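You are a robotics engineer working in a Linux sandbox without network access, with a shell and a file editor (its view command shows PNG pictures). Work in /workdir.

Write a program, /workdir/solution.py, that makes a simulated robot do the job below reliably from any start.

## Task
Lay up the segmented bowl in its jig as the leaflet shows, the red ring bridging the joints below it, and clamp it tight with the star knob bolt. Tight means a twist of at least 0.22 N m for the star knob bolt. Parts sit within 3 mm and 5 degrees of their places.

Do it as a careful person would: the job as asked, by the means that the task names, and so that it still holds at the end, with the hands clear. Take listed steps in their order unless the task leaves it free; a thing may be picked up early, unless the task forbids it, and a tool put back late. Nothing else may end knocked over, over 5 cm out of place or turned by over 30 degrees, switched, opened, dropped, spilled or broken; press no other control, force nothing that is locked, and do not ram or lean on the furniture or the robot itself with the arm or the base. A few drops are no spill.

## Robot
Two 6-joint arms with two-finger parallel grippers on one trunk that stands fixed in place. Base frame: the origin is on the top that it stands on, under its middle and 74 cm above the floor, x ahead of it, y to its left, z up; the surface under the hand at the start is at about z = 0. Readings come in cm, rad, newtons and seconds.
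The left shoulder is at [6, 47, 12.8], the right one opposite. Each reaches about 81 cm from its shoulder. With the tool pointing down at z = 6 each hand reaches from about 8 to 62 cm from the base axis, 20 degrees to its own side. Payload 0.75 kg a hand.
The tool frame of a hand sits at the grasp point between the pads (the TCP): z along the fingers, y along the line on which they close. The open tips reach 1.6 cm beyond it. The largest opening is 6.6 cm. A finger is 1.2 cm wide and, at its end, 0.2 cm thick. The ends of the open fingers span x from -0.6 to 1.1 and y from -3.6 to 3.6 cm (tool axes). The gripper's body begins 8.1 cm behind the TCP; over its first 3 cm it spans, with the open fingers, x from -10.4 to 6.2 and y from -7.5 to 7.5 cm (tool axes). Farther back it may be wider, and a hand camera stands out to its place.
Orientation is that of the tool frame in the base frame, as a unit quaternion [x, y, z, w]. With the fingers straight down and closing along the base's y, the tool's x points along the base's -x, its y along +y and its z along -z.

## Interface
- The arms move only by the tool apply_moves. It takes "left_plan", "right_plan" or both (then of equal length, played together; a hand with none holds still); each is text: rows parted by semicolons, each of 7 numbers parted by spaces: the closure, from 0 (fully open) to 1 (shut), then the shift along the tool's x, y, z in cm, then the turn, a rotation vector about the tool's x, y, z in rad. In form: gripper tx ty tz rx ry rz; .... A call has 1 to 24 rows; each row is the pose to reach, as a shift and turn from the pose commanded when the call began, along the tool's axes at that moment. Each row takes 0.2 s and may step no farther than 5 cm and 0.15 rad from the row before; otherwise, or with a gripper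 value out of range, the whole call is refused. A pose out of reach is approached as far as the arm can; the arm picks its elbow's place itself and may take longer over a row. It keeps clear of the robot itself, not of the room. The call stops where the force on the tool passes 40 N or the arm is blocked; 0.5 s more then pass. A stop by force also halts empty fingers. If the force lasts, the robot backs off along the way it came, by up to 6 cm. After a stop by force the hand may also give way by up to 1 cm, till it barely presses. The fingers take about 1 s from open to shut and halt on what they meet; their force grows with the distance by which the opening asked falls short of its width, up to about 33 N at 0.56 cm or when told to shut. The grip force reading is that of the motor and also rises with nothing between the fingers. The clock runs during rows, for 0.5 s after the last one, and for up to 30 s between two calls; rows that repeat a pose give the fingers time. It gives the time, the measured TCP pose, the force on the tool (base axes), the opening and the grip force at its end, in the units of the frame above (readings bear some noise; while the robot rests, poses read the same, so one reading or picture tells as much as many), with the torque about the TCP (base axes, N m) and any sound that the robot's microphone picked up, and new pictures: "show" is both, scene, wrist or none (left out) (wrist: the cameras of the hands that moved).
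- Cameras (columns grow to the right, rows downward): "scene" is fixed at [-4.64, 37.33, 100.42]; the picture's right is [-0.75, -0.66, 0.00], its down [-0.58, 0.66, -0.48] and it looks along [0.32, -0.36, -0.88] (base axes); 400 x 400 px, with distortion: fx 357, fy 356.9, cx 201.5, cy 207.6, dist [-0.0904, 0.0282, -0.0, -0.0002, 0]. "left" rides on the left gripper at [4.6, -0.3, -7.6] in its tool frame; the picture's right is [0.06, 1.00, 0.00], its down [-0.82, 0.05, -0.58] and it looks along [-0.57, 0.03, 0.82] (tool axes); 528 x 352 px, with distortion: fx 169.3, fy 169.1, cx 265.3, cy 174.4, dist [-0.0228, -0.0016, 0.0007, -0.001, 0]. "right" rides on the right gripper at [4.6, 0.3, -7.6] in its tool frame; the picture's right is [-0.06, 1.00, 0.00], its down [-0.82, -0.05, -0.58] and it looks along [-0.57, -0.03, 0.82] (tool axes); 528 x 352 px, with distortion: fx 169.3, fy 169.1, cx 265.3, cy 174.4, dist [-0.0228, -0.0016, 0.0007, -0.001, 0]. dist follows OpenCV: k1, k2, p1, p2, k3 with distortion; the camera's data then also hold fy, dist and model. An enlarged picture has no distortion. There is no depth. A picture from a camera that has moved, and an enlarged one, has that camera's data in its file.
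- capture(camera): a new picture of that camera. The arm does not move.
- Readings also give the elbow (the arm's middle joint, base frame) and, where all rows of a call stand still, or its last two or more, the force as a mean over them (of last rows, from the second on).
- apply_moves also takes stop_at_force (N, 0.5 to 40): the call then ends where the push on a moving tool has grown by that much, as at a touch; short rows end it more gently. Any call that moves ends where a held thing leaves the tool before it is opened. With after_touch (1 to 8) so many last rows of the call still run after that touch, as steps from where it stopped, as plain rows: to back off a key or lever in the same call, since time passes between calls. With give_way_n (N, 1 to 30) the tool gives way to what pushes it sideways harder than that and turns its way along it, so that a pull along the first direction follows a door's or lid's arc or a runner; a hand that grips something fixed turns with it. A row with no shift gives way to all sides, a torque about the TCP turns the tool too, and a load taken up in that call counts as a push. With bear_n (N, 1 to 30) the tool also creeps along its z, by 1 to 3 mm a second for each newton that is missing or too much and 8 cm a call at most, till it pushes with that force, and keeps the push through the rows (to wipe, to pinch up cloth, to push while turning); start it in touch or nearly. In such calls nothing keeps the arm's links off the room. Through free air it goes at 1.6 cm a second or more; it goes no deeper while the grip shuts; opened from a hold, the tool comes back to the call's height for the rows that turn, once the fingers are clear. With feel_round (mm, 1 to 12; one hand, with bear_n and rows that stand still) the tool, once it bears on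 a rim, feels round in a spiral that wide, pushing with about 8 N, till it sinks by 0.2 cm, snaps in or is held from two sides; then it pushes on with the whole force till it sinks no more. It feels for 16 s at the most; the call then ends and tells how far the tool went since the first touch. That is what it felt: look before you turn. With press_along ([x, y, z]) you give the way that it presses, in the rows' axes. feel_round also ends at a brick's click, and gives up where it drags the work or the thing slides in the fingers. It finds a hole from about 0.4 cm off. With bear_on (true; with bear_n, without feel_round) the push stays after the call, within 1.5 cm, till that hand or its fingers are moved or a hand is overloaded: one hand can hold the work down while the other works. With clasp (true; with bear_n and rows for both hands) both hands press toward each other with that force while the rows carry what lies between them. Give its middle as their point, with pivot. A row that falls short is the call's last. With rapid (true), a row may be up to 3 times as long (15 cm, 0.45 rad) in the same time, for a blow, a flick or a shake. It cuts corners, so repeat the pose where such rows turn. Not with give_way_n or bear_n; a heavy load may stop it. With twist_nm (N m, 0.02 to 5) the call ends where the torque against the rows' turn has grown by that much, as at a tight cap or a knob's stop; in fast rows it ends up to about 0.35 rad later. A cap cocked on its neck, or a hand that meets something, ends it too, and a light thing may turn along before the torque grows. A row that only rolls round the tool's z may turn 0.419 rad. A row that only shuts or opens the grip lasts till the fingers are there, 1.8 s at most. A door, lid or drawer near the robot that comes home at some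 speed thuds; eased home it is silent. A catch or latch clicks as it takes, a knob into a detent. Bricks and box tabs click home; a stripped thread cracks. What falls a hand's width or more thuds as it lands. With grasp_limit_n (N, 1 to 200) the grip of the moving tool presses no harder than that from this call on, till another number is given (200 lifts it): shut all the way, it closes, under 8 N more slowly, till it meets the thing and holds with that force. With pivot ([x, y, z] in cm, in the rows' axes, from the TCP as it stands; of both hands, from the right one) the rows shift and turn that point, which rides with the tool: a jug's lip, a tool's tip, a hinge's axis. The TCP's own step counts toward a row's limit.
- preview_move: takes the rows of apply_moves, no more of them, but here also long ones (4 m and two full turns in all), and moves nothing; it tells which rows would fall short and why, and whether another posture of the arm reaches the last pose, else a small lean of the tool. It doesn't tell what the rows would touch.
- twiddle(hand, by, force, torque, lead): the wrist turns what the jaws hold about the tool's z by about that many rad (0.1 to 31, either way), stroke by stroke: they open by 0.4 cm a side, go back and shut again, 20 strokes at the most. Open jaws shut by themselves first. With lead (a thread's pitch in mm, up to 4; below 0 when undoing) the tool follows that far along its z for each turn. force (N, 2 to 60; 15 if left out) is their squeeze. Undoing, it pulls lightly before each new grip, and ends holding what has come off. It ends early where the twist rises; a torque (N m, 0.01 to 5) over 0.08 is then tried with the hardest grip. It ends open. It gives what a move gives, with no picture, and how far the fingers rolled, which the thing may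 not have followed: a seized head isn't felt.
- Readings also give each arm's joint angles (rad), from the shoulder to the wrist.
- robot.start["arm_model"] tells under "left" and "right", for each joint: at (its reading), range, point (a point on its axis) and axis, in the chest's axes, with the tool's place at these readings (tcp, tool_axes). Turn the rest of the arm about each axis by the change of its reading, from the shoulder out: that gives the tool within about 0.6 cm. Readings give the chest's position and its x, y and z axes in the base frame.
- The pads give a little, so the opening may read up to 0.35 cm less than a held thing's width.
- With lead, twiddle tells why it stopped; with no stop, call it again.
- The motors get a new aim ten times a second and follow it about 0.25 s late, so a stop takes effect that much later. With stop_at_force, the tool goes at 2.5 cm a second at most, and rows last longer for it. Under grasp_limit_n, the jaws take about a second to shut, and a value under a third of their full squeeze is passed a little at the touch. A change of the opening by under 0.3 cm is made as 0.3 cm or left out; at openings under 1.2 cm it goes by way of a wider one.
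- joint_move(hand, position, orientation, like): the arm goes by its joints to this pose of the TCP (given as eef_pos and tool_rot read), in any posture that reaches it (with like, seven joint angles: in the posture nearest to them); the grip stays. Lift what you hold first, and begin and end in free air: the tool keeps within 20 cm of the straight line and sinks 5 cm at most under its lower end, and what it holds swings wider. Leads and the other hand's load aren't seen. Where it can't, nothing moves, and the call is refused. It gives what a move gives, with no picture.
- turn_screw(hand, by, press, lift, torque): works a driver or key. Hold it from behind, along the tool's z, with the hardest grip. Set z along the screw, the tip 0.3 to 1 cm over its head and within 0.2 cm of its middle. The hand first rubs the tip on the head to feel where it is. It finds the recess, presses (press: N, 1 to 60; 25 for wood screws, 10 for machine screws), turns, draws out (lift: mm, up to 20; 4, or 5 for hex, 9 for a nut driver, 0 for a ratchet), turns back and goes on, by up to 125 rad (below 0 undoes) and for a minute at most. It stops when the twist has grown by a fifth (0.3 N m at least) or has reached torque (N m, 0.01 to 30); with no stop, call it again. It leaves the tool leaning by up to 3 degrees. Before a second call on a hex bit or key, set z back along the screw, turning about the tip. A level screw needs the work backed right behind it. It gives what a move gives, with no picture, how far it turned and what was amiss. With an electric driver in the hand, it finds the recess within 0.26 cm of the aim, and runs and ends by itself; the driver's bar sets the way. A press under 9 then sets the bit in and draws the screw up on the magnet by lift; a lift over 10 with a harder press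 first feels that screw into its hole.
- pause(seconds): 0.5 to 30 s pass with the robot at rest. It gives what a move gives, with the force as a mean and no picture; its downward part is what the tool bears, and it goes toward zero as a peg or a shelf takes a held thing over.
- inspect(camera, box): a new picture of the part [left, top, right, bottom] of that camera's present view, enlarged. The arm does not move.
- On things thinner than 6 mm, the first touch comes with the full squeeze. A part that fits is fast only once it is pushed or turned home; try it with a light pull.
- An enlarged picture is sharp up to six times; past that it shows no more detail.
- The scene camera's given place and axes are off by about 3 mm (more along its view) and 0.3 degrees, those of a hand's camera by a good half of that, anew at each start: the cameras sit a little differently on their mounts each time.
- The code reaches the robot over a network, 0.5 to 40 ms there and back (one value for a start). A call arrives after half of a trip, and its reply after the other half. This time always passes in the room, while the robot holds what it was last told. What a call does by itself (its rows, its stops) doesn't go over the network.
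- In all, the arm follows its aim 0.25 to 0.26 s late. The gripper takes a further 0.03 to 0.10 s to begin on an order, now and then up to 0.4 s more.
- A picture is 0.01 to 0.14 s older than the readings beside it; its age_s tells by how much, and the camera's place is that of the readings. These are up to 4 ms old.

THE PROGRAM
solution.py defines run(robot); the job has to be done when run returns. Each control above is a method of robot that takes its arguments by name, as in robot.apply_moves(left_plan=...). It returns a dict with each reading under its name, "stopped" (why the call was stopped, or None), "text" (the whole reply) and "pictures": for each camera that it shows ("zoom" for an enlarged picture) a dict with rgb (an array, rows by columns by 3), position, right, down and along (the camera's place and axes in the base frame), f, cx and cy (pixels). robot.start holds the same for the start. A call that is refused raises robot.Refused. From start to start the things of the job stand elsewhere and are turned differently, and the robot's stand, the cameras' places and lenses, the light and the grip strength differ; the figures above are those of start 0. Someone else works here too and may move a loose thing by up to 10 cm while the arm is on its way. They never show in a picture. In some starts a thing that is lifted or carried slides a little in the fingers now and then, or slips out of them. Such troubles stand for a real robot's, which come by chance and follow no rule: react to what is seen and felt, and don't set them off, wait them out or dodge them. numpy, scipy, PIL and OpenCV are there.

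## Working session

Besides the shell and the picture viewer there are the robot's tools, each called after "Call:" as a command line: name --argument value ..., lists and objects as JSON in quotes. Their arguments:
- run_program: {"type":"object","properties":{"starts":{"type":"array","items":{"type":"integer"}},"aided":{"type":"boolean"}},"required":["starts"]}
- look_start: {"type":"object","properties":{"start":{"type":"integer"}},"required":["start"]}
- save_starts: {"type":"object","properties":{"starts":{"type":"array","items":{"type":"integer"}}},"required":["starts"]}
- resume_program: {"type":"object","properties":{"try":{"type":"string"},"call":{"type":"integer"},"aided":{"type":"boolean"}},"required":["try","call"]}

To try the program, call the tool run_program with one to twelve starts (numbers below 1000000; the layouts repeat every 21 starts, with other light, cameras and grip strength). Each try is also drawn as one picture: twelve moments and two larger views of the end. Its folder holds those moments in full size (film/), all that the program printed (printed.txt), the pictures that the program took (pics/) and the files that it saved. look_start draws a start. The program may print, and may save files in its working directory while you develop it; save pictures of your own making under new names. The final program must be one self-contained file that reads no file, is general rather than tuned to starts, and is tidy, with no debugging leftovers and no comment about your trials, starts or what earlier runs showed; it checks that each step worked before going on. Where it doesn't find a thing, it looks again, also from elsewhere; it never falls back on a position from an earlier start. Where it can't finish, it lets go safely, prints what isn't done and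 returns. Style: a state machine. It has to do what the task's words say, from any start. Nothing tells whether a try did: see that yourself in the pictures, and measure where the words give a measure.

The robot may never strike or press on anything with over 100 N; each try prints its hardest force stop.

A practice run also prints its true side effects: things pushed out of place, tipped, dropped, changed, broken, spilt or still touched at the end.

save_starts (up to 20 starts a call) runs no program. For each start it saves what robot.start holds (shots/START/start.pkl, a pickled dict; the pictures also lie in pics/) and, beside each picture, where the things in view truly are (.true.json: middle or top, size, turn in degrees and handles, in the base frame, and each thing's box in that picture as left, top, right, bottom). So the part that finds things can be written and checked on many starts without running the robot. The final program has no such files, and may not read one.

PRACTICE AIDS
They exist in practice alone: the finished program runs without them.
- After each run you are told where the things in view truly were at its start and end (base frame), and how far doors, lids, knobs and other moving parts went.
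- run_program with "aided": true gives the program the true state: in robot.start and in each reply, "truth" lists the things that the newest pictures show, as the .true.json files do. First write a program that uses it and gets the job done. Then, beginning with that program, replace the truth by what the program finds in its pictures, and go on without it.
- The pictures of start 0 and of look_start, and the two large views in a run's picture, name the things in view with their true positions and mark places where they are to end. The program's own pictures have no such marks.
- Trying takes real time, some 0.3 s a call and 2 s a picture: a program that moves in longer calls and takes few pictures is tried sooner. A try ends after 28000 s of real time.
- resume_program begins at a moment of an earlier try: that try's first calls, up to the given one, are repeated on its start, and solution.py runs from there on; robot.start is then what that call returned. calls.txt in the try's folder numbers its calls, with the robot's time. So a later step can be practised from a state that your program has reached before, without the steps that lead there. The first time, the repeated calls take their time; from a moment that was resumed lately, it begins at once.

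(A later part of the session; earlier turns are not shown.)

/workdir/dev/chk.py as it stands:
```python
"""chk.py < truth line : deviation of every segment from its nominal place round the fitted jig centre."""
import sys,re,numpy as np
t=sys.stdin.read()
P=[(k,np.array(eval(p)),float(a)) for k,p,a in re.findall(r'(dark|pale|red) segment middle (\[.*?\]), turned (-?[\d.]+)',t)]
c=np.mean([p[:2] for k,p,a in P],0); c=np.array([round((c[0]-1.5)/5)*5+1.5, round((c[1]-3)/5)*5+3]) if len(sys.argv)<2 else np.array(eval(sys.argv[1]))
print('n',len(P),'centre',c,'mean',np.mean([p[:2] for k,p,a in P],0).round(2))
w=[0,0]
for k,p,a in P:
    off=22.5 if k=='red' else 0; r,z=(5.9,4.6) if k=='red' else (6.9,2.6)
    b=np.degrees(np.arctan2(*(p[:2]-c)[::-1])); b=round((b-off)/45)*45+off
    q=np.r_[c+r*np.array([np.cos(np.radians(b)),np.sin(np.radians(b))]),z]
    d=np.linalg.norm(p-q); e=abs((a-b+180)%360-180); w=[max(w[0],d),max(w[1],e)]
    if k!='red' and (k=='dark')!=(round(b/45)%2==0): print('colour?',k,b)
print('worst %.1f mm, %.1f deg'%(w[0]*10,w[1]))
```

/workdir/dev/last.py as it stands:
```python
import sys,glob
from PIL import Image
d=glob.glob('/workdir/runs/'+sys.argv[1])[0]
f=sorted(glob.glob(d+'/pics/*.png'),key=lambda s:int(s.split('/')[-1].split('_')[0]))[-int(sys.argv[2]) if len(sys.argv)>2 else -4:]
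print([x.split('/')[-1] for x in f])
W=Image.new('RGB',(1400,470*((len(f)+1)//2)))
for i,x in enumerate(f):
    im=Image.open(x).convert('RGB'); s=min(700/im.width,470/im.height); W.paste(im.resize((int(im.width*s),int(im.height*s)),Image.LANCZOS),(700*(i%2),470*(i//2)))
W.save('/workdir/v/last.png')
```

View /workdir/v/last.png

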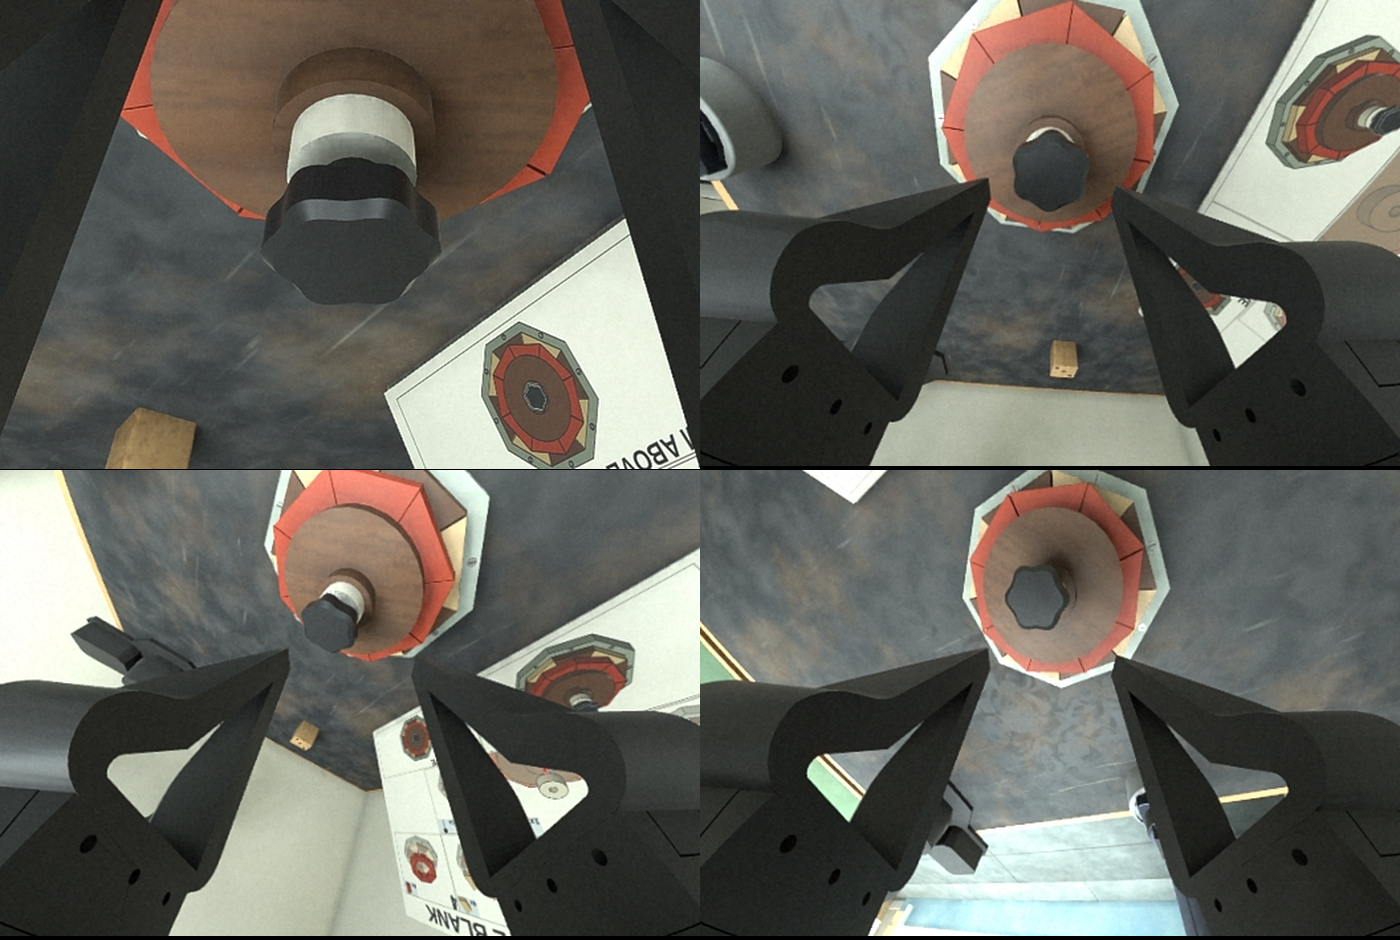

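Call:
run_program --starts '[60]'

```text
start 60: the program ran to its end; ended at 939 s after 552 calls; force stops 0; side effects: none; picture: runs/042_start60/film.png
truly, at the start (base frame, cm): dark segment middle [20.3, 26.8, 1.0], turned 97.0 degrees; pale segment middle [19.9, -12.2, 1.0], turned -132.0 degrees; dark segment middle [24.2, 20.4, 1.0], turned 109.0 degrees; pale segment middle [10.0, 16.3, 1.0], turned 51.0 degrees; dark segment middle [31.8, -22.1, 1.0], turned 105.0 degrees; pale segment middle [16.1, 5.1, 1.0], turned 135.0 degrees; dark segment middle [24.0, -36.8, 1.0], turned 178.0 degrees; pale segment middle [20.7, -44.6, 1.0], turned 75.0 degrees; red segment middle [47.2, 7.5, 1.0], turned -138.0 degrees; red segment middle [18.1, 38.5, 1.0], turned 134.0 degrees; red segment middle [41.6, -23.9, 1.0], turned -118.0 degrees; red segment middle [40.2, 36.5, 1.0], turned -110.0 degrees; red segment middle [18.9, -28.7, 1.0], turned 176.0 degrees; red segment middle [46.0, -2.9, 1.0], turned -86.0 degrees; red segment middle [32.5, 27.6, 1.0], turned -177.0 degrees; bowl foot middle [43.8, 50.4, 1.4], turned -41.0 degrees
truly, at the end (base frame, cm): dark segment middle [31.6, 9.9, 2.6], turned 90.0 degrees; pale segment middle [36.4, -2.0, 2.6], turned -45.0 degrees; dark segment middle [24.5, 3.0, 2.6], turned -180.0 degrees; pale segment middle [26.7, 7.8, 2.6], turned 135.0 degrees; dark segment middle [31.5, -3.9, 2.6], turned -90.0 degrees; pale segment middle [36.4, 7.9, 2.6], turned 45.0 degrees; dark segment middle [38.5, 2.9, 2.6], turned 0.0 degrees; pale segment middle [26.6, -1.9, 2.6], turned -135.0 degrees; red segment middle [26.0, 0.7, 4.6], turned -157.0 degrees; red segment middle [26.0, 5.3, 4.6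], turned 158.0 degrees; red segment middle [29.2, 8.4, 4.6], turned 113.0 degrees; red segment middle [33.8, -2.6, 4.6], turned -68.0 degrees; red segment middle [33.7, 8.5, 4.6], turned 68.0 degrees; red segment middle [29.3, -2.6, 4.6], turned -113.0 degrees; red segment middle [37.0, 0.8, 4.6], turned -22.0 degrees; red segment middle [36.9, 5.4, 4.6], turned 23.0 degrees
carry: the right arm stopped (stopped in row 4 (right hand): the held thing left the tool; the commanded pose is now the measured one)
grip: the left arm stopped (stopped in row 6 (left hand): the held thing left the tool; the commanded pose is now the measured one)
The bolt is tight.
```

```bash
cd /workdir; echo "dark segment middle [31.6, 9.9, 2.6], turned 90.0 degrees; pale segment middle [36.4, -2.0, 2.6], turned -45.0 degrees; dark segment middle [24.5, 3.0, 2.6], turned -180.0 degrees; pale segment middle [26.7, 7.8, 2.6], turned 135.0 degrees; dark segment middle [31.5, -3.9, 2.6], turned -90.0 degrees; pale segment middle [36.4, 7.9, 2.6], turned 45.0 degrees; dark segment middle [38.5, 2.9, 2.6], turned 0.0 degrees; pale segment middle [26.6, -1.9, 2.6], turned -135.0 degrees; red segment middle [26.0, 0.7, 4.6], turned -157.0 degrees; red segment middle [26.0, 5.3, 4.6], turned 158.0 degrees; red segment middle [29.2, 8.4, 4.6], turned 113.0 degrees; red segment middle [33.8, -2.6, 4.6], turned -68.0 degrees; red segment middle [33.7, 8.5, 4.6], turned 68.0 degrees; red segment middle [29.3, -2.6, 4.6], turned -113.0 degrees; red segment middle [37.0, 0.8, 4.6], turned -22.0 degrees; red segment middle [36.9, 5.4, 4.6], turned 23.0 degrees" | python dev/chk.py; python dev/last.py '042*' 4
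```

```text
n 16 centre [31.5  3. ] mean [31.51  2.97]
worst 1.6 mm, 0.5 deg
['590_zoom.png', '592_left.png', '602_left.png', '604_left.png']
```

View /workdir/v/last.png

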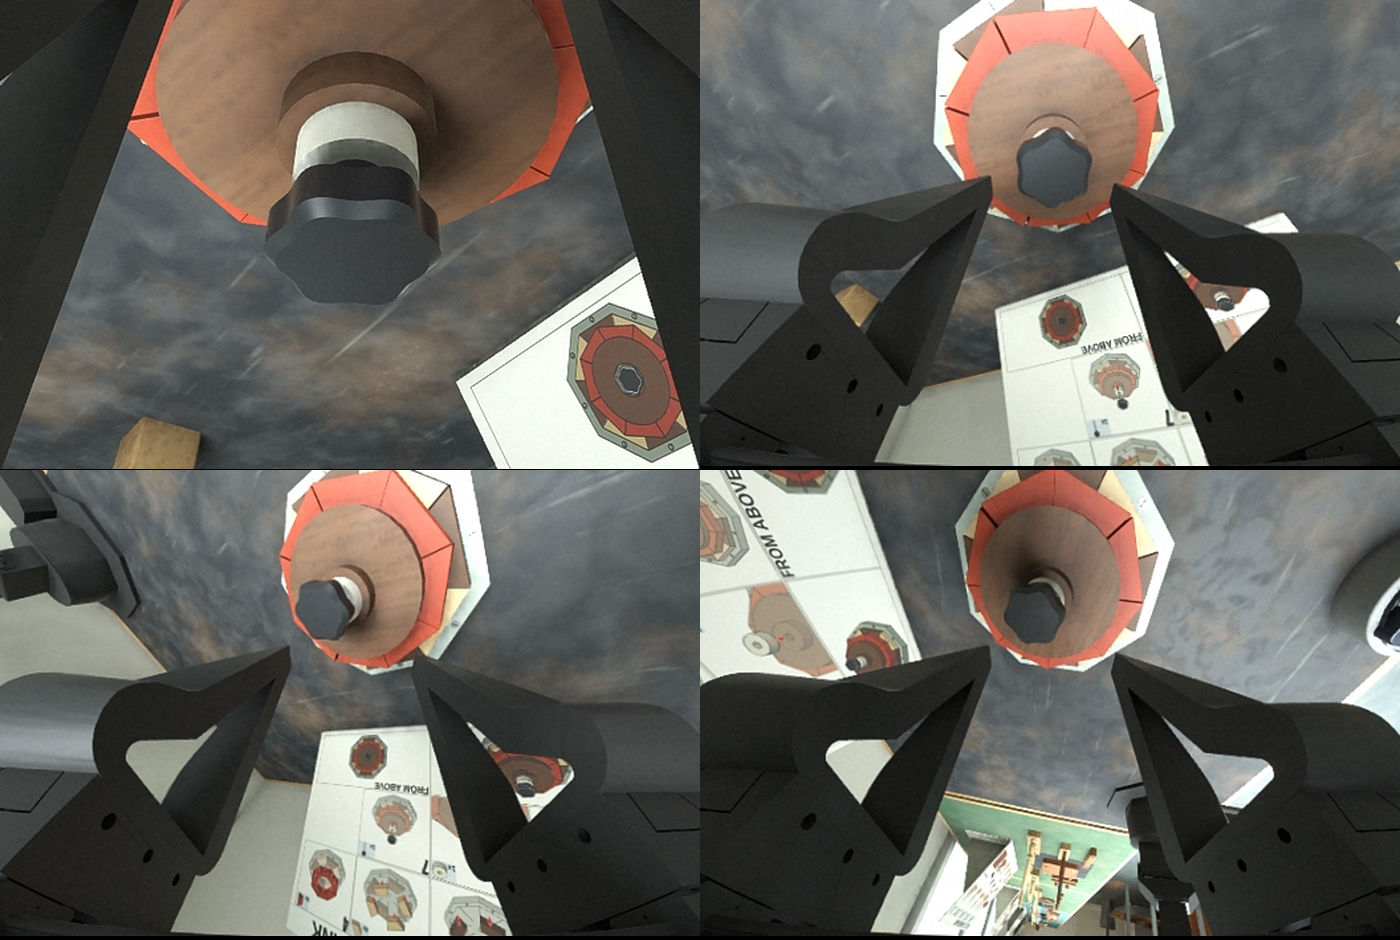

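Call:
run_program --starts '[57]'

```text
start 57: the program ran to its end; ended at 1149 s after 581 calls; force stops 0; side effects: none; picture: runs/043_start57/film.png
truly, at the start (base frame, cm): dark segment middle [34.8, 18.3, 1.0], turned 165.0 degrees; pale segment middle [54.8, -43.9, 1.0], turned 135.0 degrees; dark segment middle [16.8, 3.1, 1.0], turned -163.0 degrees; pale segment middle [58.6, 21.1, 1.0], turned 142.0 degrees; dark segment middle [47.4, -3.7, 1.0], turned -12.0 degrees; pale segment middle [32.9, 6.5, 1.0], turned -105.0 degrees; dark segment middle [40.3, -54.2, 1.0], turned 16.0 degrees; pale segment middle [10.5, -14.9, 1.0], turned 71.0 degrees; red segment middle [11.2, -7.0, 1.0], turned 101.0 degrees; red segment middle [46.2, 11.7, 1.0], turned 22.0 degrees; red segment middle [36.8, 30.4, 1.0], turned -124.0 degrees; red segment middle [41.0, -27.8, 1.0], turned -135.0 degrees; red segment middle [25.5, 40.4, 1.0], turned -96.0 degrees; red segment middle [30.7, -28.8, 1.0], turned 118.0 degrees; red segment middle [40.2, -41.6, 1.0], turned 88.0 degrees; red segment middle [47.3, -14.7, 1.0], turned 7.0 degrees
truly, at the end (base frame, cm): dark segment middle [31.4, 0.0, 2.6], turned 90.0 degrees; pale segment middle [36.4, -12.0, 2.6], turned -45.0 degrees; dark segment middle [24.5, -6.9, 2.6], turned -180.0 degrees; pale segment middle [36.4, -2.0, 2.6], turned 45.0 degrees; dark segment middle [38.5, -6.9, 2.6], turned 0.0 degrees; pale segment middle [26.6, -2.1, 2.6], turned 135.0 degrees; dark segment middle [31.5, -13.9, 2.6], turned -90.0 degrees; pale segment middle [26.6, -11.9, 2.6], turned -135.0 degrees; red segment middle [26.1, -9.2, 4.6], turned -157.0 degrees; red segment middle [36.9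, -4.6, 4.6], turned 22.0 degrees; red segment middle [29.2, -1.5, 4.6], turned 113.0 degrees; red segment middle [33.9, -12.4, 4.6], turned -67.0 degrees; red segment middle [33.6, -1.4, 4.6], turned 68.0 degrees; red segment middle [26.0, -4.7, 4.6], turned 158.0 degrees; red segment middle [29.4, -12.5, 4.6], turned -112.0 degrees; red segment middle [37.0, -9.2, 4.6], turned -22.0 degrees
slide: the right arm stopped (stopped in row 2 (right hand): the force on the tool changed by as much as was asked; the commanded pose now lies on the row's line, as far along as the tool got)
carry: the left arm stopped (stopped in row 3 (left hand): the held thing left the tool; the commanded pose is now the measured one)
The bolt is tight.
```

```bash
cd /workdir; md5sum solution.py; echo "dark segment middle [31.4, 0.0, 2.6], turned 90.0 degrees; pale segment middle [36.4, -12.0, 2.6], turned -45.0 degrees; dark segment middle [24.5, -6.9, 2.6], turned -180.0 degrees; pale segment middle [36.4, -2.0, 2.6], turned 45.0 degrees; dark segment middle [38.5, -6.9, 2.6], turned 0.0 degrees; pale segment middle [26.6, -2.1, 2.6], turned 135.0 degrees; dark segment middle [31.5, -13.9, 2.6], turned -90.0 degrees; pale segment middle [26.6, -11.9, 2.6], turned -135.0 degrees; red segment middle [26.1, -9.2, 4.6], turned -157.0 degrees; red segment middle [36.9, -4.6, 4.6], turned 22.0 degrees; red segment middle [29.2, -1.5, 4.6], turned 113.0 degrees; red segment middle [33.9, -12.4, 4.6], turned -67.0 degrees; red segment middle [33.6, -1.4, 4.6], turned 68.0 degrees; red segment middle [26.0, -4.7, 4.6], turned 158.0 degrees; red segment middle [29.4, -12.5, 4.6], turned -112.0 degrees; red segment middle [37.0, -9.2, 4.6], turned -22.0 degrees" | python dev/chk.py; python dev/last.py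 '043*' 4
```

```text
c293f74e6bc5d9a570a110a82d2da0b6  solution.py
n 16 centre [31.5 -7. ] mean [31.5  -6.95]
worst 2.2 mm, 0.5 deg
['620_zoom.png', '622_right.png', '633_right.png', '635_right.png']
```

View /workdir/v/last.png

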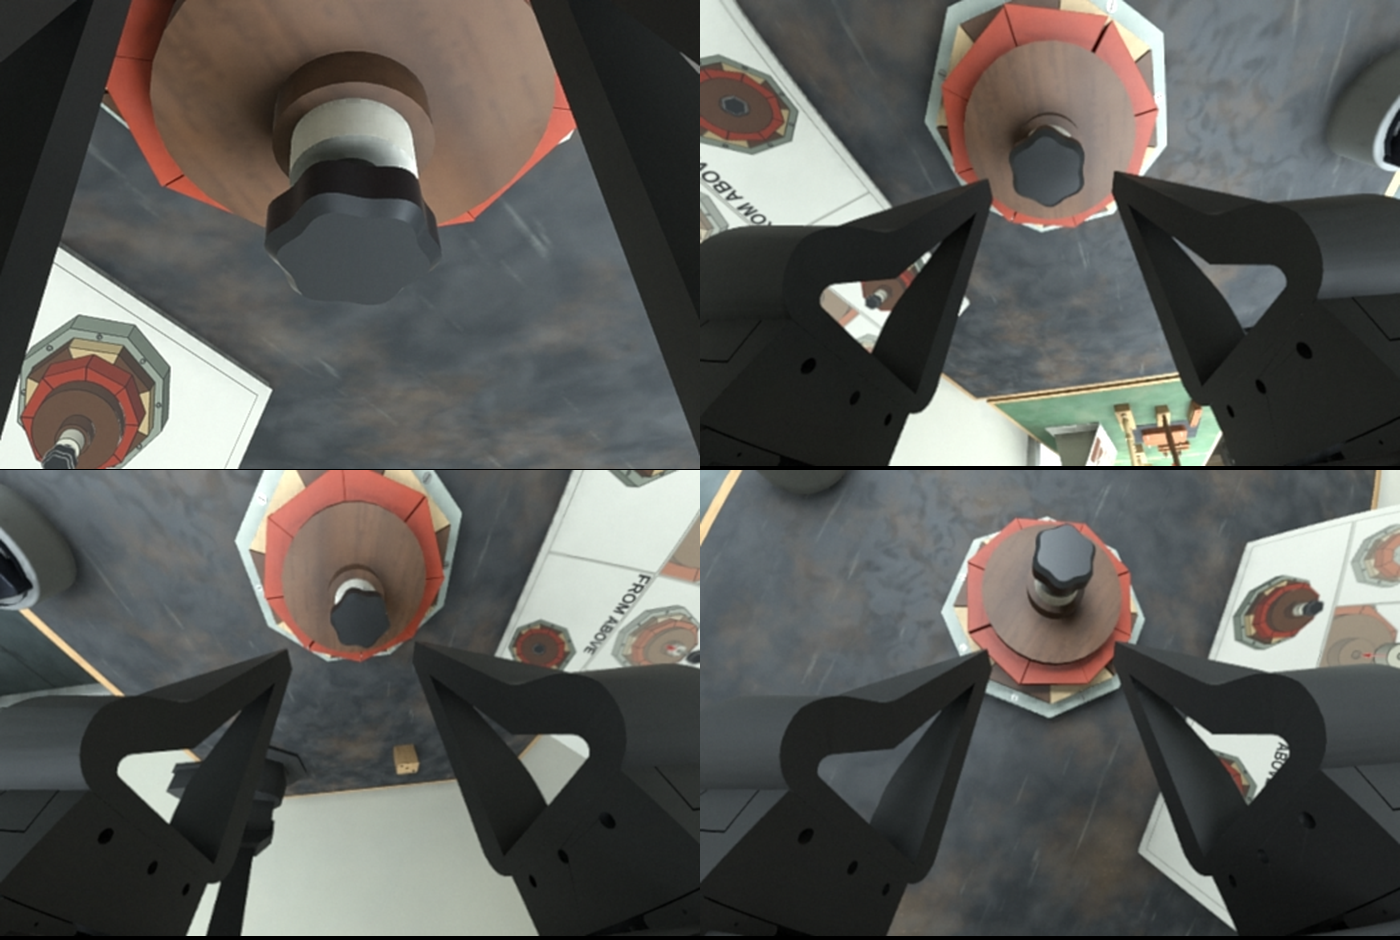

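Call:
run_program --starts '[53]'

```text
start 53: the program ran to its end; ended at 1095 s after 574 calls; force stops 0; side effects: none; picture: runs/044_start53/film.png
truly, at the start (base frame, cm): dark segment middle [22.7, 27.4, 1.0], turned -172.0 degrees; pale segment middle [43.9, -4.6, 1.0], turned 16.0 degrees; dark segment middle [43.2, 30.2, 1.0], turned 166.0 degrees; pale segment middle [35.5, 37.7, 1.0], turned -84.0 degrees; dark segment middle [18.5, -7.2, 1.0], turned 146.0 degrees; pale segment middle [14.7, 12.0, 1.0], turned -14.0 degrees; dark segment middle [44.9, -25.3, 1.0], turned 163.0 degrees; pale segment middle [25.8, -20.2, 1.0], turned 124.0 degrees; red segment middle [20.7, -43.5, 1.0], turned -167.0 degrees; red segment middle [39.0, 20.8, 1.0], turned -65.0 degrees; red segment middle [16.9, 37.0, 1.0], turned 81.0 degrees; red segment middle [53.9, -37.3, 1.0], turned -107.0 degrees; red segment middle [58.1, 32.0, 1.0], turned 86.0 degrees; red segment middle [57.5, -24.1, 1.0], turned 68.0 degrees; red segment middle [29.7, -32.7, 1.0], turned -111.0 degrees; red segment middle [27.5, 17.7, 1.0], turned 117.0 degrees
truly, at the end (base frame, cm): dark segment middle [31.5, 9.9, 2.6], turned 90.0 degrees; pale segment middle [36.4, -1.9, 2.6], turned -45.0 degrees; dark segment middle [38.5, 3.1, 2.6], turned 0.0 degrees; pale segment middle [26.6, 7.8, 2.6], turned 134.0 degrees; dark segment middle [24.5, 3.0, 2.6], turned -180.0 degrees; pale segment middle [36.3, 7.8, 2.6], turned 45.0 degrees; dark segment middle [31.5, -4.0, 2.6], turned -90.0 degrees; pale segment middle [26.6, -2.0, 2.6], turned -135.0 degrees; red segment middle [37.0, 5.3, 4.6], turned 23.0 degrees; red segment middle [33.7, 8.5,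 4.6], turned 67.0 degrees; red segment middle [29.2, 8.4, 4.6], turned 112.0 degrees; red segment middle [33.8, -2.4, 4.6], turned -68.0 degrees; red segment middle [36.9, 0.8, 4.6], turned -23.0 degrees; red segment middle [26.1, 0.7, 4.6], turned -158.0 degrees; red segment middle [29.3, -2.5, 4.6], turned -113.0 degrees; red segment middle [26.0, 5.3, 4.6], turned 157.0 degrees
grip: the grip on the dark part is 0.0 cm wide
The bolt is tight.
```

```bash
cd /workdir; echo "dark segment middle [31.5, 9.9, 2.6], turned 90.0 degrees; pale segment middle [36.4, -1.9, 2.6], turned -45.0 degrees; dark segment middle [38.5, 3.1, 2.6], turned 0.0 degrees; pale segment middle [26.6, 7.8, 2.6], turned 134.0 degrees; dark segment middle [24.5, 3.0, 2.6], turned -180.0 degrees; pale segment middle [36.3, 7.8, 2.6], turned 45.0 degrees; dark segment middle [31.5, -4.0, 2.6], turned -90.0 degrees; pale segment middle [26.6, -2.0, 2.6], turned -135.0 degrees; red segment middle [37.0, 5.3, 4.6], turned 23.0 degrees; red segment middle [33.7, 8.5, 4.6], turned 67.0 degrees; red segment middle [29.2, 8.4, 4.6], turned 112.0 degrees; red segment middle [33.8, -2.4, 4.6], turned -68.0 degrees; red segment middle [36.9, 0.8, 4.6], turned -23.0 degrees; red segment middle [26.1, 0.7, 4.6], turned -158.0 degrees; red segment middle [29.3, -2.5, 4.6], turned -113.0 degrees; red segment middle [26.0, 5.3, 4.6], turned 157.0 degrees" | python dev/chk.py; python dev/last.py '044*' 4
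```

```text
n 16 centre [31.5  3. ] mean [31.49  2.99]
worst 1.4 mm, 1.0 deg
['616_zoom.png', '618_left.png', '625_left.png', '627_left.png']
```

View /workdir/v/last.png

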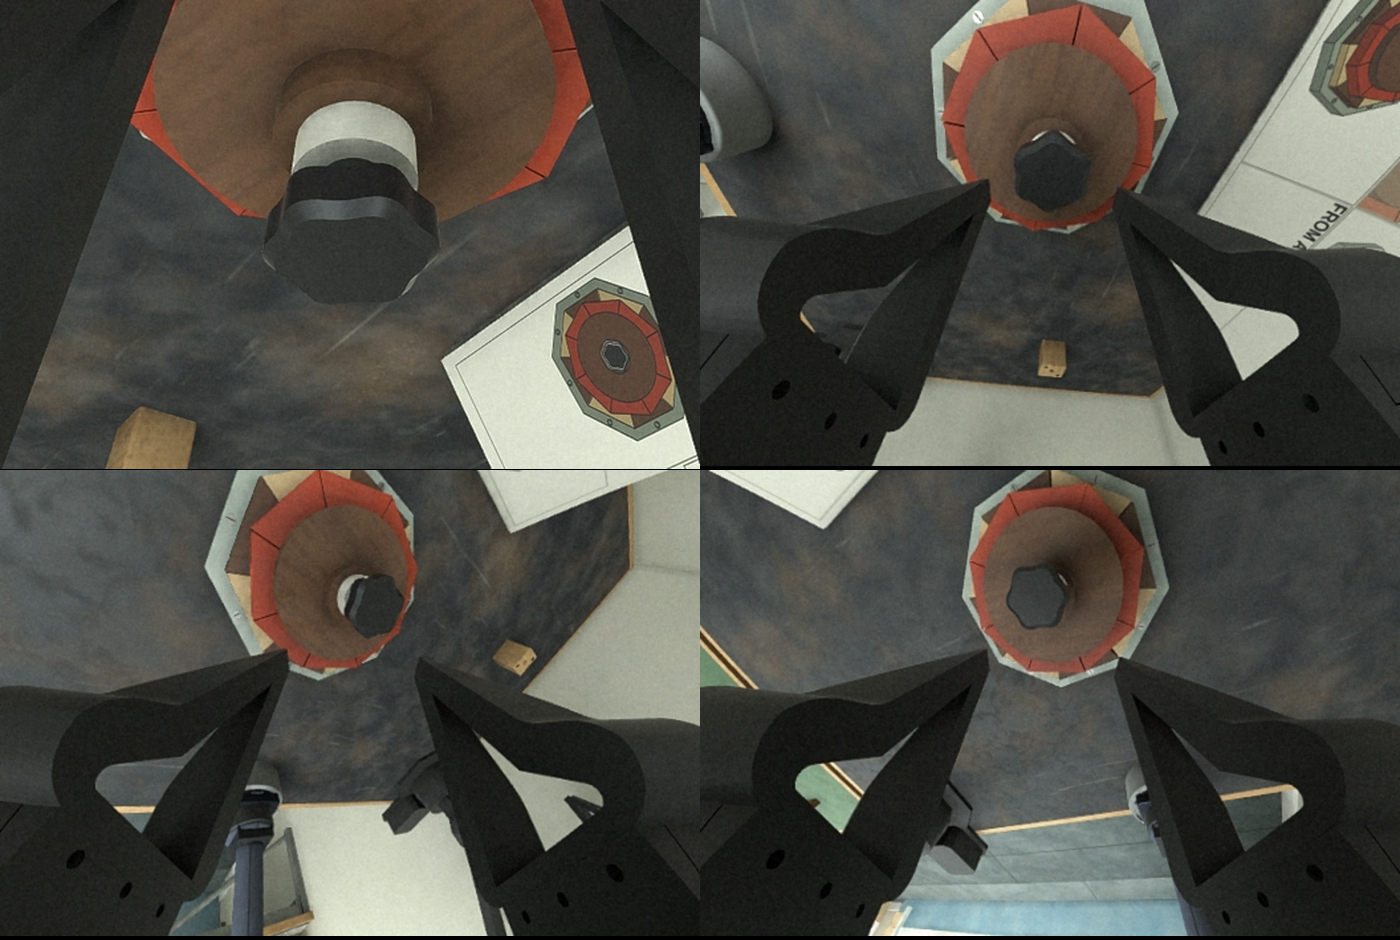

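Call:
run_program --starts '[47]'

```text
start 47: the program ran to its end; ended at 748 s after 432 calls; force stops 0; side effects: none; picture: runs/045_start47/film.png
truly, at the start (base frame, cm): dark segment middle [14.6, -3.2, 1.0], turned 52.0 degrees; pale segment middle [37.1, -25.2, 1.0], turned 157.0 degrees; dark segment middle [45.8, -18.5, 1.0], turned 151.0 degrees; pale segment middle [55.2, 34.2, 1.0], turned -30.0 degrees; dark segment middle [45.9, -9.1, 1.0], turned 37.0 degrees; pale segment middle [23.0, 8.8, 1.0], turned -27.0 degrees; dark segment middle [6.7, -26.2, 1.0], turned 167.0 degrees; pale segment middle [15.2, -22.7, 1.0], turned -86.0 degrees; red segment middle [46.0, -26.2, 1.0], turned 79.0 degrees; red segment middle [45.4, 13.6, 1.0], turned -43.0 degrees; red segment middle [14.9, -13.2, 1.0], turned -117.0 degrees; red segment middle [19.8, -32.1, 1.0], turned 8.0 degrees; red segment middle [50.7, -41.0, 1.0], turned 79.0 degrees; red segment middle [24.2, -22.7, 1.0], turned 157.0 degrees; red segment middle [44.1, 1.0, 1.0], turned 42.0 degrees; bowl foot middle [37.2, 33.3, 1.4], turned -92.0 degrees
truly, at the end (base frame, cm): dark segment middle [24.5, -6.9, 2.6], turned -180.0 degrees; pale segment middle [36.4, -12.0, 2.6], turned -45.0 degrees; dark segment middle [31.4, 0.0, 2.6], turned 90.0 degrees; pale segment middle [36.4, -2.1, 2.6], turned 45.0 degrees; dark segment middle [38.5, -6.9, 2.6], turned 0.0 degrees; pale segment middle [26.6, -2.1, 2.6], turned 135.0 degrees; dark segment middle [31.5, -14.0, 2.6], turned -90.0 degrees; pale segment middle [26.5, -11.9, 2.6], turned -135.0 degrees; red segment middle [37.1, -9.2, 4.6], turned -22.0 degrees; red segment middle [29.1, -1.5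, 4.6], turned 113.0 degrees; red segment middle [26.1, -9.3, 4.6], turned -157.0 degrees; red segment middle [33.7, -12.5, 4.6], turned -68.0 degrees; red segment middle [26.0, -4.8, 4.6], turned 158.0 degrees; red segment middle [37.1, -4.8, 4.6], turned 23.0 degrees; red segment middle [29.3, -12.5, 4.6], turned -113.0 degrees; red segment middle [33.7, -1.5, 4.6], turned 68.0 degrees
The bolt is tight.
```

```bash
cd /workdir; md5sum solution.py; echo "dark segment middle [24.5, -6.9, 2.6], turned -180.0 degrees; pale segment middle [36.4, -12.0, 2.6], turned -45.0 degrees; dark segment middle [31.4, 0.0, 2.6], turned 90.0 degrees; pale segment middle [36.4, -2.1, 2.6], turned 45.0 degrees; dark segment middle [38.5, -6.9, 2.6], turned 0.0 degrees; pale segment middle [26.6, -2.1, 2.6], turned 135.0 degrees; dark segment middle [31.5, -14.0, 2.6], turned -90.0 degrees; pale segment middle [26.5, -11.9, 2.6], turned -135.0 degrees; red segment middle [37.1, -9.2, 4.6], turned -22.0 degrees; red segment middle [29.1, -1.5, 4.6], turned 113.0 degrees; red segment middle [26.1, -9.3, 4.6], turned -157.0 degrees; red segment middle [33.7, -12.5, 4.6], turned -68.0 degrees; red segment middle [26.0, -4.8, 4.6], turned 158.0 degrees; red segment middle [37.1, -4.8, 4.6], turned 23.0 degrees; red segment middle [29.3, -12.5, 4.6], turned -113.0 degrees; red segment middle [33.7, -1.5, 4.6], turned 68.0 degrees" | python dev/chk.py; python dev/last.py '045*' 4
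```

```text
c293f74e6bc5d9a570a110a82d2da0b6  solution.py
n 16 centre [31.5 -7. ] mean [31.49 -7.  ]
worst 1.6 mm, 0.5 deg
['467_zoom.png', '470_right.png', '478_right.png', '480_right.png']
```

View /workdir/v/last.png

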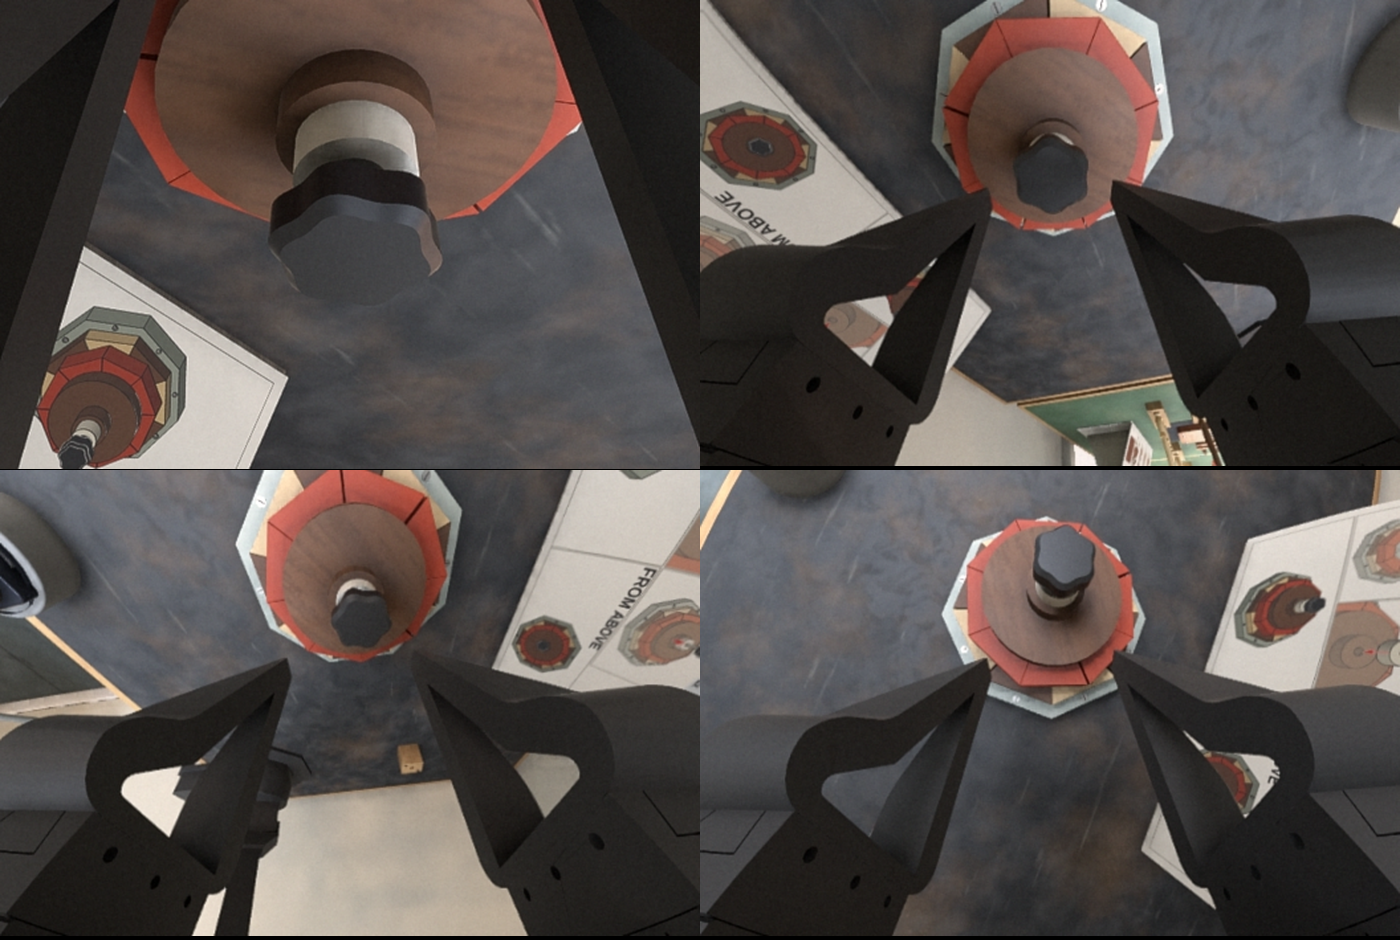

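Call:
run_program --starts '[56]'

```text
start 56: the program ran to its end; ended at 792 s after 462 calls; force stops 0; side effects: none; picture: runs/046_start56/film.png
truly, at the start (base frame, cm): dark segment middle [20.8, 19.3, 1.0], turned -106.0 degrees; pale segment middle [31.9, -54.1, 1.0], turned -55.0 degrees; dark segment middle [25.0, 11.9, 1.0], turned -115.0 degrees; pale segment middle [36.5, 21.5, 1.0], turned -12.0 degrees; dark segment middle [51.3, -33.8, 1.0], turned 55.0 degrees; pale segment middle [28.3, 32.2, 1.0], turned -110.0 degrees; dark segment middle [48.1, -15.2, 1.0], turned 4.0 degrees; pale segment middle [37.5, -32.4, 1.0], turned 14.0 degrees; red segment middle [16.5, -18.1, 1.0], turned 102.0 degrees; red segment middle [54.7, 21.1, 1.0], turned 105.0 degrees; red segment middle [13.2, -5.8, 1.0], turned -128.0 degrees; red segment middle [42.1, -22.6, 1.0], turned -102.0 degrees; red segment middle [43.5, 12.0, 1.0], turned 118.0 degrees; red segment middle [21.1, -49.2, 1.0], turned -96.0 degrees; red segment middle [47.3, 2.7, 1.0], turned -151.0 degrees; bowl foot middle [42.2, 38.5, 1.4], turned 94.0 degrees
truly, at the end (base frame, cm): dark segment middle [31.5, 0.0, 2.6], turned 90.0 degrees; pale segment middle [26.6, -11.9, 2.6], turned -135.0 degrees; dark segment middle [24.5, -7.0, 2.6], turned -180.0 degrees; pale segment middle [36.5, -2.1, 2.6], turned 45.0 degrees; dark segment middle [31.6, -13.9, 2.6], turned -90.0 degrees; pale segment middle [26.5, -2.2, 2.6], turned 135.0 degrees; dark segment middle [38.5, -7.0, 2.6], turned 0.0 degrees; pale segment middle [36.4, -11.9, 2.6], turned -45.0 degrees; red segment middle [26.0, -9.3, 4.6], turned -157.0 degrees; red segment middle [33.7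, -1.6, 4.6], turned 67.0 degrees; red segment middle [29.2, -12.5, 4.6], turned -113.0 degrees; red segment middle [36.9, -9.3, 4.6], turned -22.0 degrees; red segment middle [29.2, -1.5, 4.6], turned 112.0 degrees; red segment middle [33.8, -12.5, 4.6], turned -68.0 degrees; red segment middle [37.0, -4.8, 4.6], turned 22.0 degrees; red segment middle [26.0, -4.7, 4.6], turned 158.0 degrees
The bolt is tight.
```

```bash
cd /workdir; echo "dark segment middle [31.5, 0.0, 2.6], turned 90.0 degrees; pale segment middle [26.6, -11.9, 2.6], turned -135.0 degrees; dark segment middle [24.5, -7.0, 2.6], turned -180.0 degrees; pale segment middle [36.5, -2.1, 2.6], turned 45.0 degrees; dark segment middle [31.6, -13.9, 2.6], turned -90.0 degrees; pale segment middle [26.5, -2.2, 2.6], turned 135.0 degrees; dark segment middle [38.5, -7.0, 2.6], turned 0.0 degrees; pale segment middle [36.4, -11.9, 2.6], turned -45.0 degrees; red segment middle [26.0, -9.3, 4.6], turned -157.0 degrees; red segment middle [33.7, -1.6, 4.6], turned 67.0 degrees; red segment middle [29.2, -12.5, 4.6], turned -113.0 degrees; red segment middle [36.9, -9.3, 4.6], turned -22.0 degrees; red segment middle [29.2, -1.5, 4.6], turned 112.0 degrees; red segment middle [33.8, -12.5, 4.6], turned -68.0 degrees; red segment middle [37.0, -4.8, 4.6], turned 22.0 degrees; red segment middle [26.0, -4.7, 4.6], turned 158.0 degrees" | python dev/chk.py; python dev/last.py '046*' 4
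```

```text
n 16 centre [31.5 -7. ] mean [31.49 -7.01]
worst 1.4 mm, 0.5 deg
['497_zoom.png', '500_right.png', '509_right.png', '511_right.png']
```

View /workdir/v/last.png

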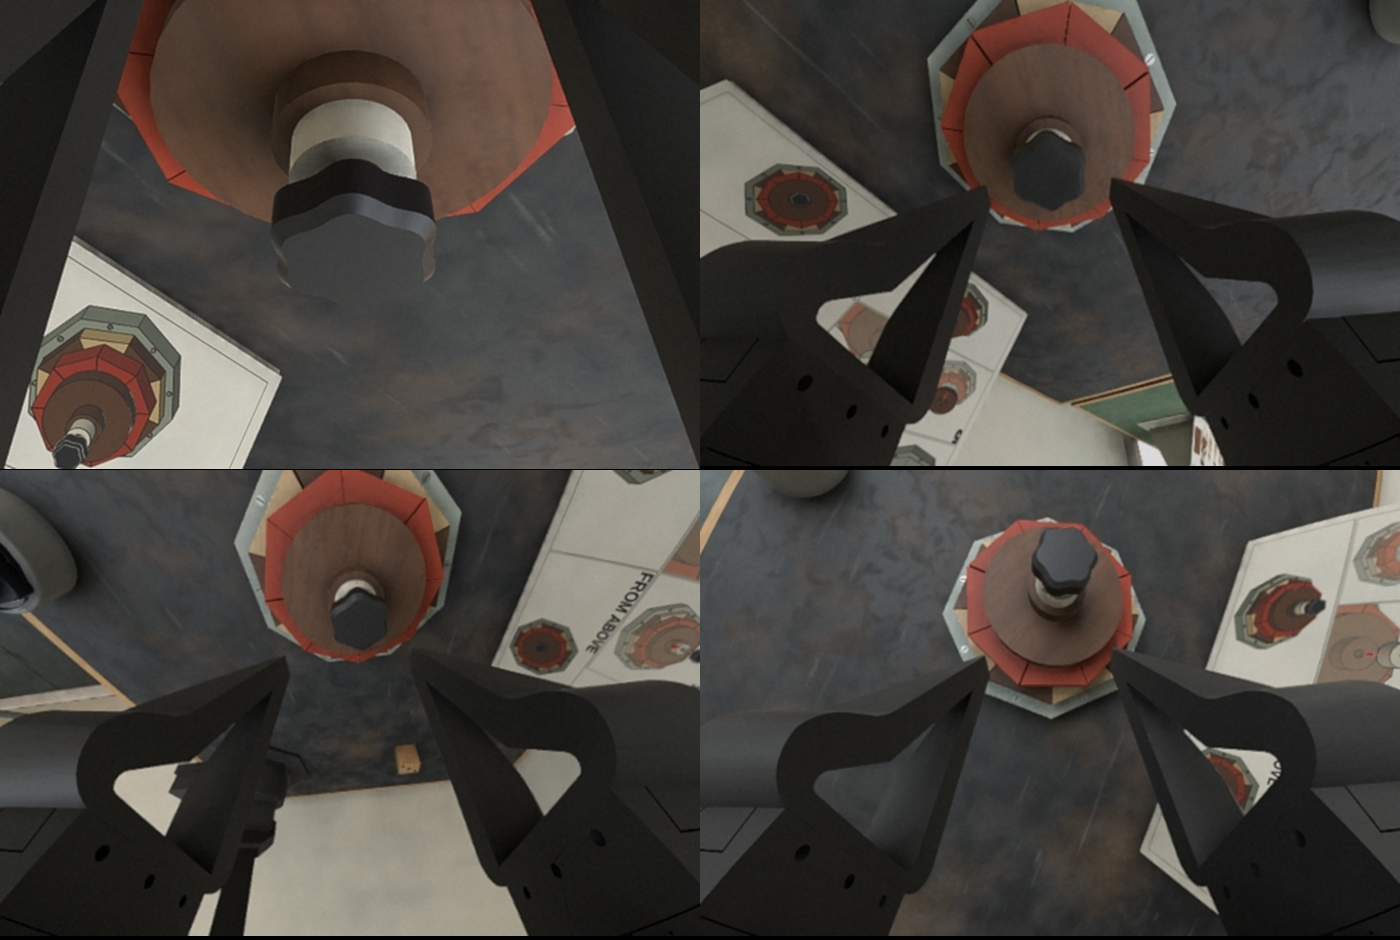

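Call:
run_program --starts '[58]'

```text
start 58: the program ran to its end; ended at 1084 s after 563 calls; force stops 0; side effects: none; picture: runs/047_start58/film.png
truly, at the start (base frame, cm): dark segment middle [16.2, 28.9, 1.0], turned 10.0 degrees; pale segment middle [19.9, -50.1, 1.0], turned 29.0 degrees; dark segment middle [22.2, 16.6, 1.0], turned 62.0 degrees; pale segment middle [20.5, 7.9, 1.0], turned -172.0 degrees; dark segment middle [42.2, -23.1, 1.0], turned 98.0 degrees; pale segment middle [15.4, -2.7, 1.0], turned 4.0 degrees; dark segment middle [49.1, -51.8, 1.0], turned 2.0 degrees; pale segment middle [34.9, -40.9, 1.0], turned 98.0 degrees; red segment middle [24.6, -21.3, 1.0], turned -176.0 degrees; red segment middle [43.5, 11.7, 1.0], turned -3.0 degrees; red segment middle [28.8, 6.2, 1.0], turned -80.0 degrees; red segment middle [45.3, -30.1, 1.0], turned 104.0 degrees; red segment middle [43.6, 25.3, 1.0], turned 144.0 degrees; red segment middle [50.5, -40.7, 1.0], turned -67.0 degrees; red segment middle [9.0, -30.5, 1.0], turned 120.0 degrees; red segment middle [45.0, -1.2, 1.0], turned 90.0 degrees
truly, at the end (base frame, cm): dark segment middle [24.5, -7.0, 2.6], turned -180.0 degrees; pale segment middle [36.4, -12.0, 2.6], turned -45.0 degrees; dark segment middle [31.6, 0.0, 2.6], turned 90.0 degrees; pale segment middle [26.6, -2.1, 2.6], turned 135.0 degrees; dark segment middle [38.5, -6.9, 2.6], turned 0.0 degrees; pale segment middle [36.4, -2.1, 2.6], turned 45.0 degrees; dark segment middle [31.5, -14.0, 2.6], turned -90.0 degrees; pale segment middle [26.6, -11.9, 2.6], turned -135.0 degrees; red segment middle [29.2, -12.5, 4.6], turned -112.0 degrees; red segment middle [33.7, -1.5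, 4.6], turned 68.0 degrees; red segment middle [26.0, -4.7, 4.6], turned 158.0 degrees; red segment middle [33.8, -12.5, 4.6], turned -68.0 degrees; red segment middle [29.2, -1.5, 4.6], turned 113.0 degrees; red segment middle [37.0, -4.8, 4.6], turned 23.0 degrees; red segment middle [26.1, -9.3, 4.6], turned -157.0 degrees; red segment middle [36.9, -9.3, 4.6], turned -23.0 degrees
grip: the grip on the dark part is 0.0 cm wide
grip: the right arm stopped (stopped in row 5 (right hand): the held thing left the tool; the commanded pose is now the measured one)
grip: the grip on the bolt part is 1.6 cm wide
The bolt is tight.
```

```bash
cd /workdir; echo "dark segment middle [24.5, -7.0, 2.6], turned -180.0 degrees; pale segment middle [36.4, -12.0, 2.6], turned -45.0 degrees; dark segment middle [31.6, 0.0, 2.6], turned 90.0 degrees; pale segment middle [26.6, -2.1, 2.6], turned 135.0 degrees; dark segment middle [38.5, -6.9, 2.6], turned 0.0 degrees; pale segment middle [36.4, -2.1, 2.6], turned 45.0 degrees; dark segment middle [31.5, -14.0, 2.6], turned -90.0 degrees; pale segment middle [26.6, -11.9, 2.6], turned -135.0 degrees; red segment middle [29.2, -12.5, 4.6], turned -112.0 degrees; red segment middle [33.7, -1.5, 4.6], turned 68.0 degrees; red segment middle [26.0, -4.7, 4.6], turned 158.0 degrees; red segment middle [33.8, -12.5, 4.6], turned -68.0 degrees; red segment middle [29.2, -1.5, 4.6], turned 113.0 degrees; red segment middle [37.0, -4.8, 4.6], turned 23.0 degrees; red segment middle [26.1, -9.3, 4.6], turned -157.0 degrees; red segment middle [36.9, -9.3, 4.6], turned -23.0 degrees" | python dev/chk.py; python dev/last.py '047*' 4
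```

```text
n 16 centre [31.5 -7. ] mean [31.5  -7.01]
worst 1.4 mm, 0.5 deg
['606_zoom.png', '608_right.png', '616_right.png', '618_right.png']
```

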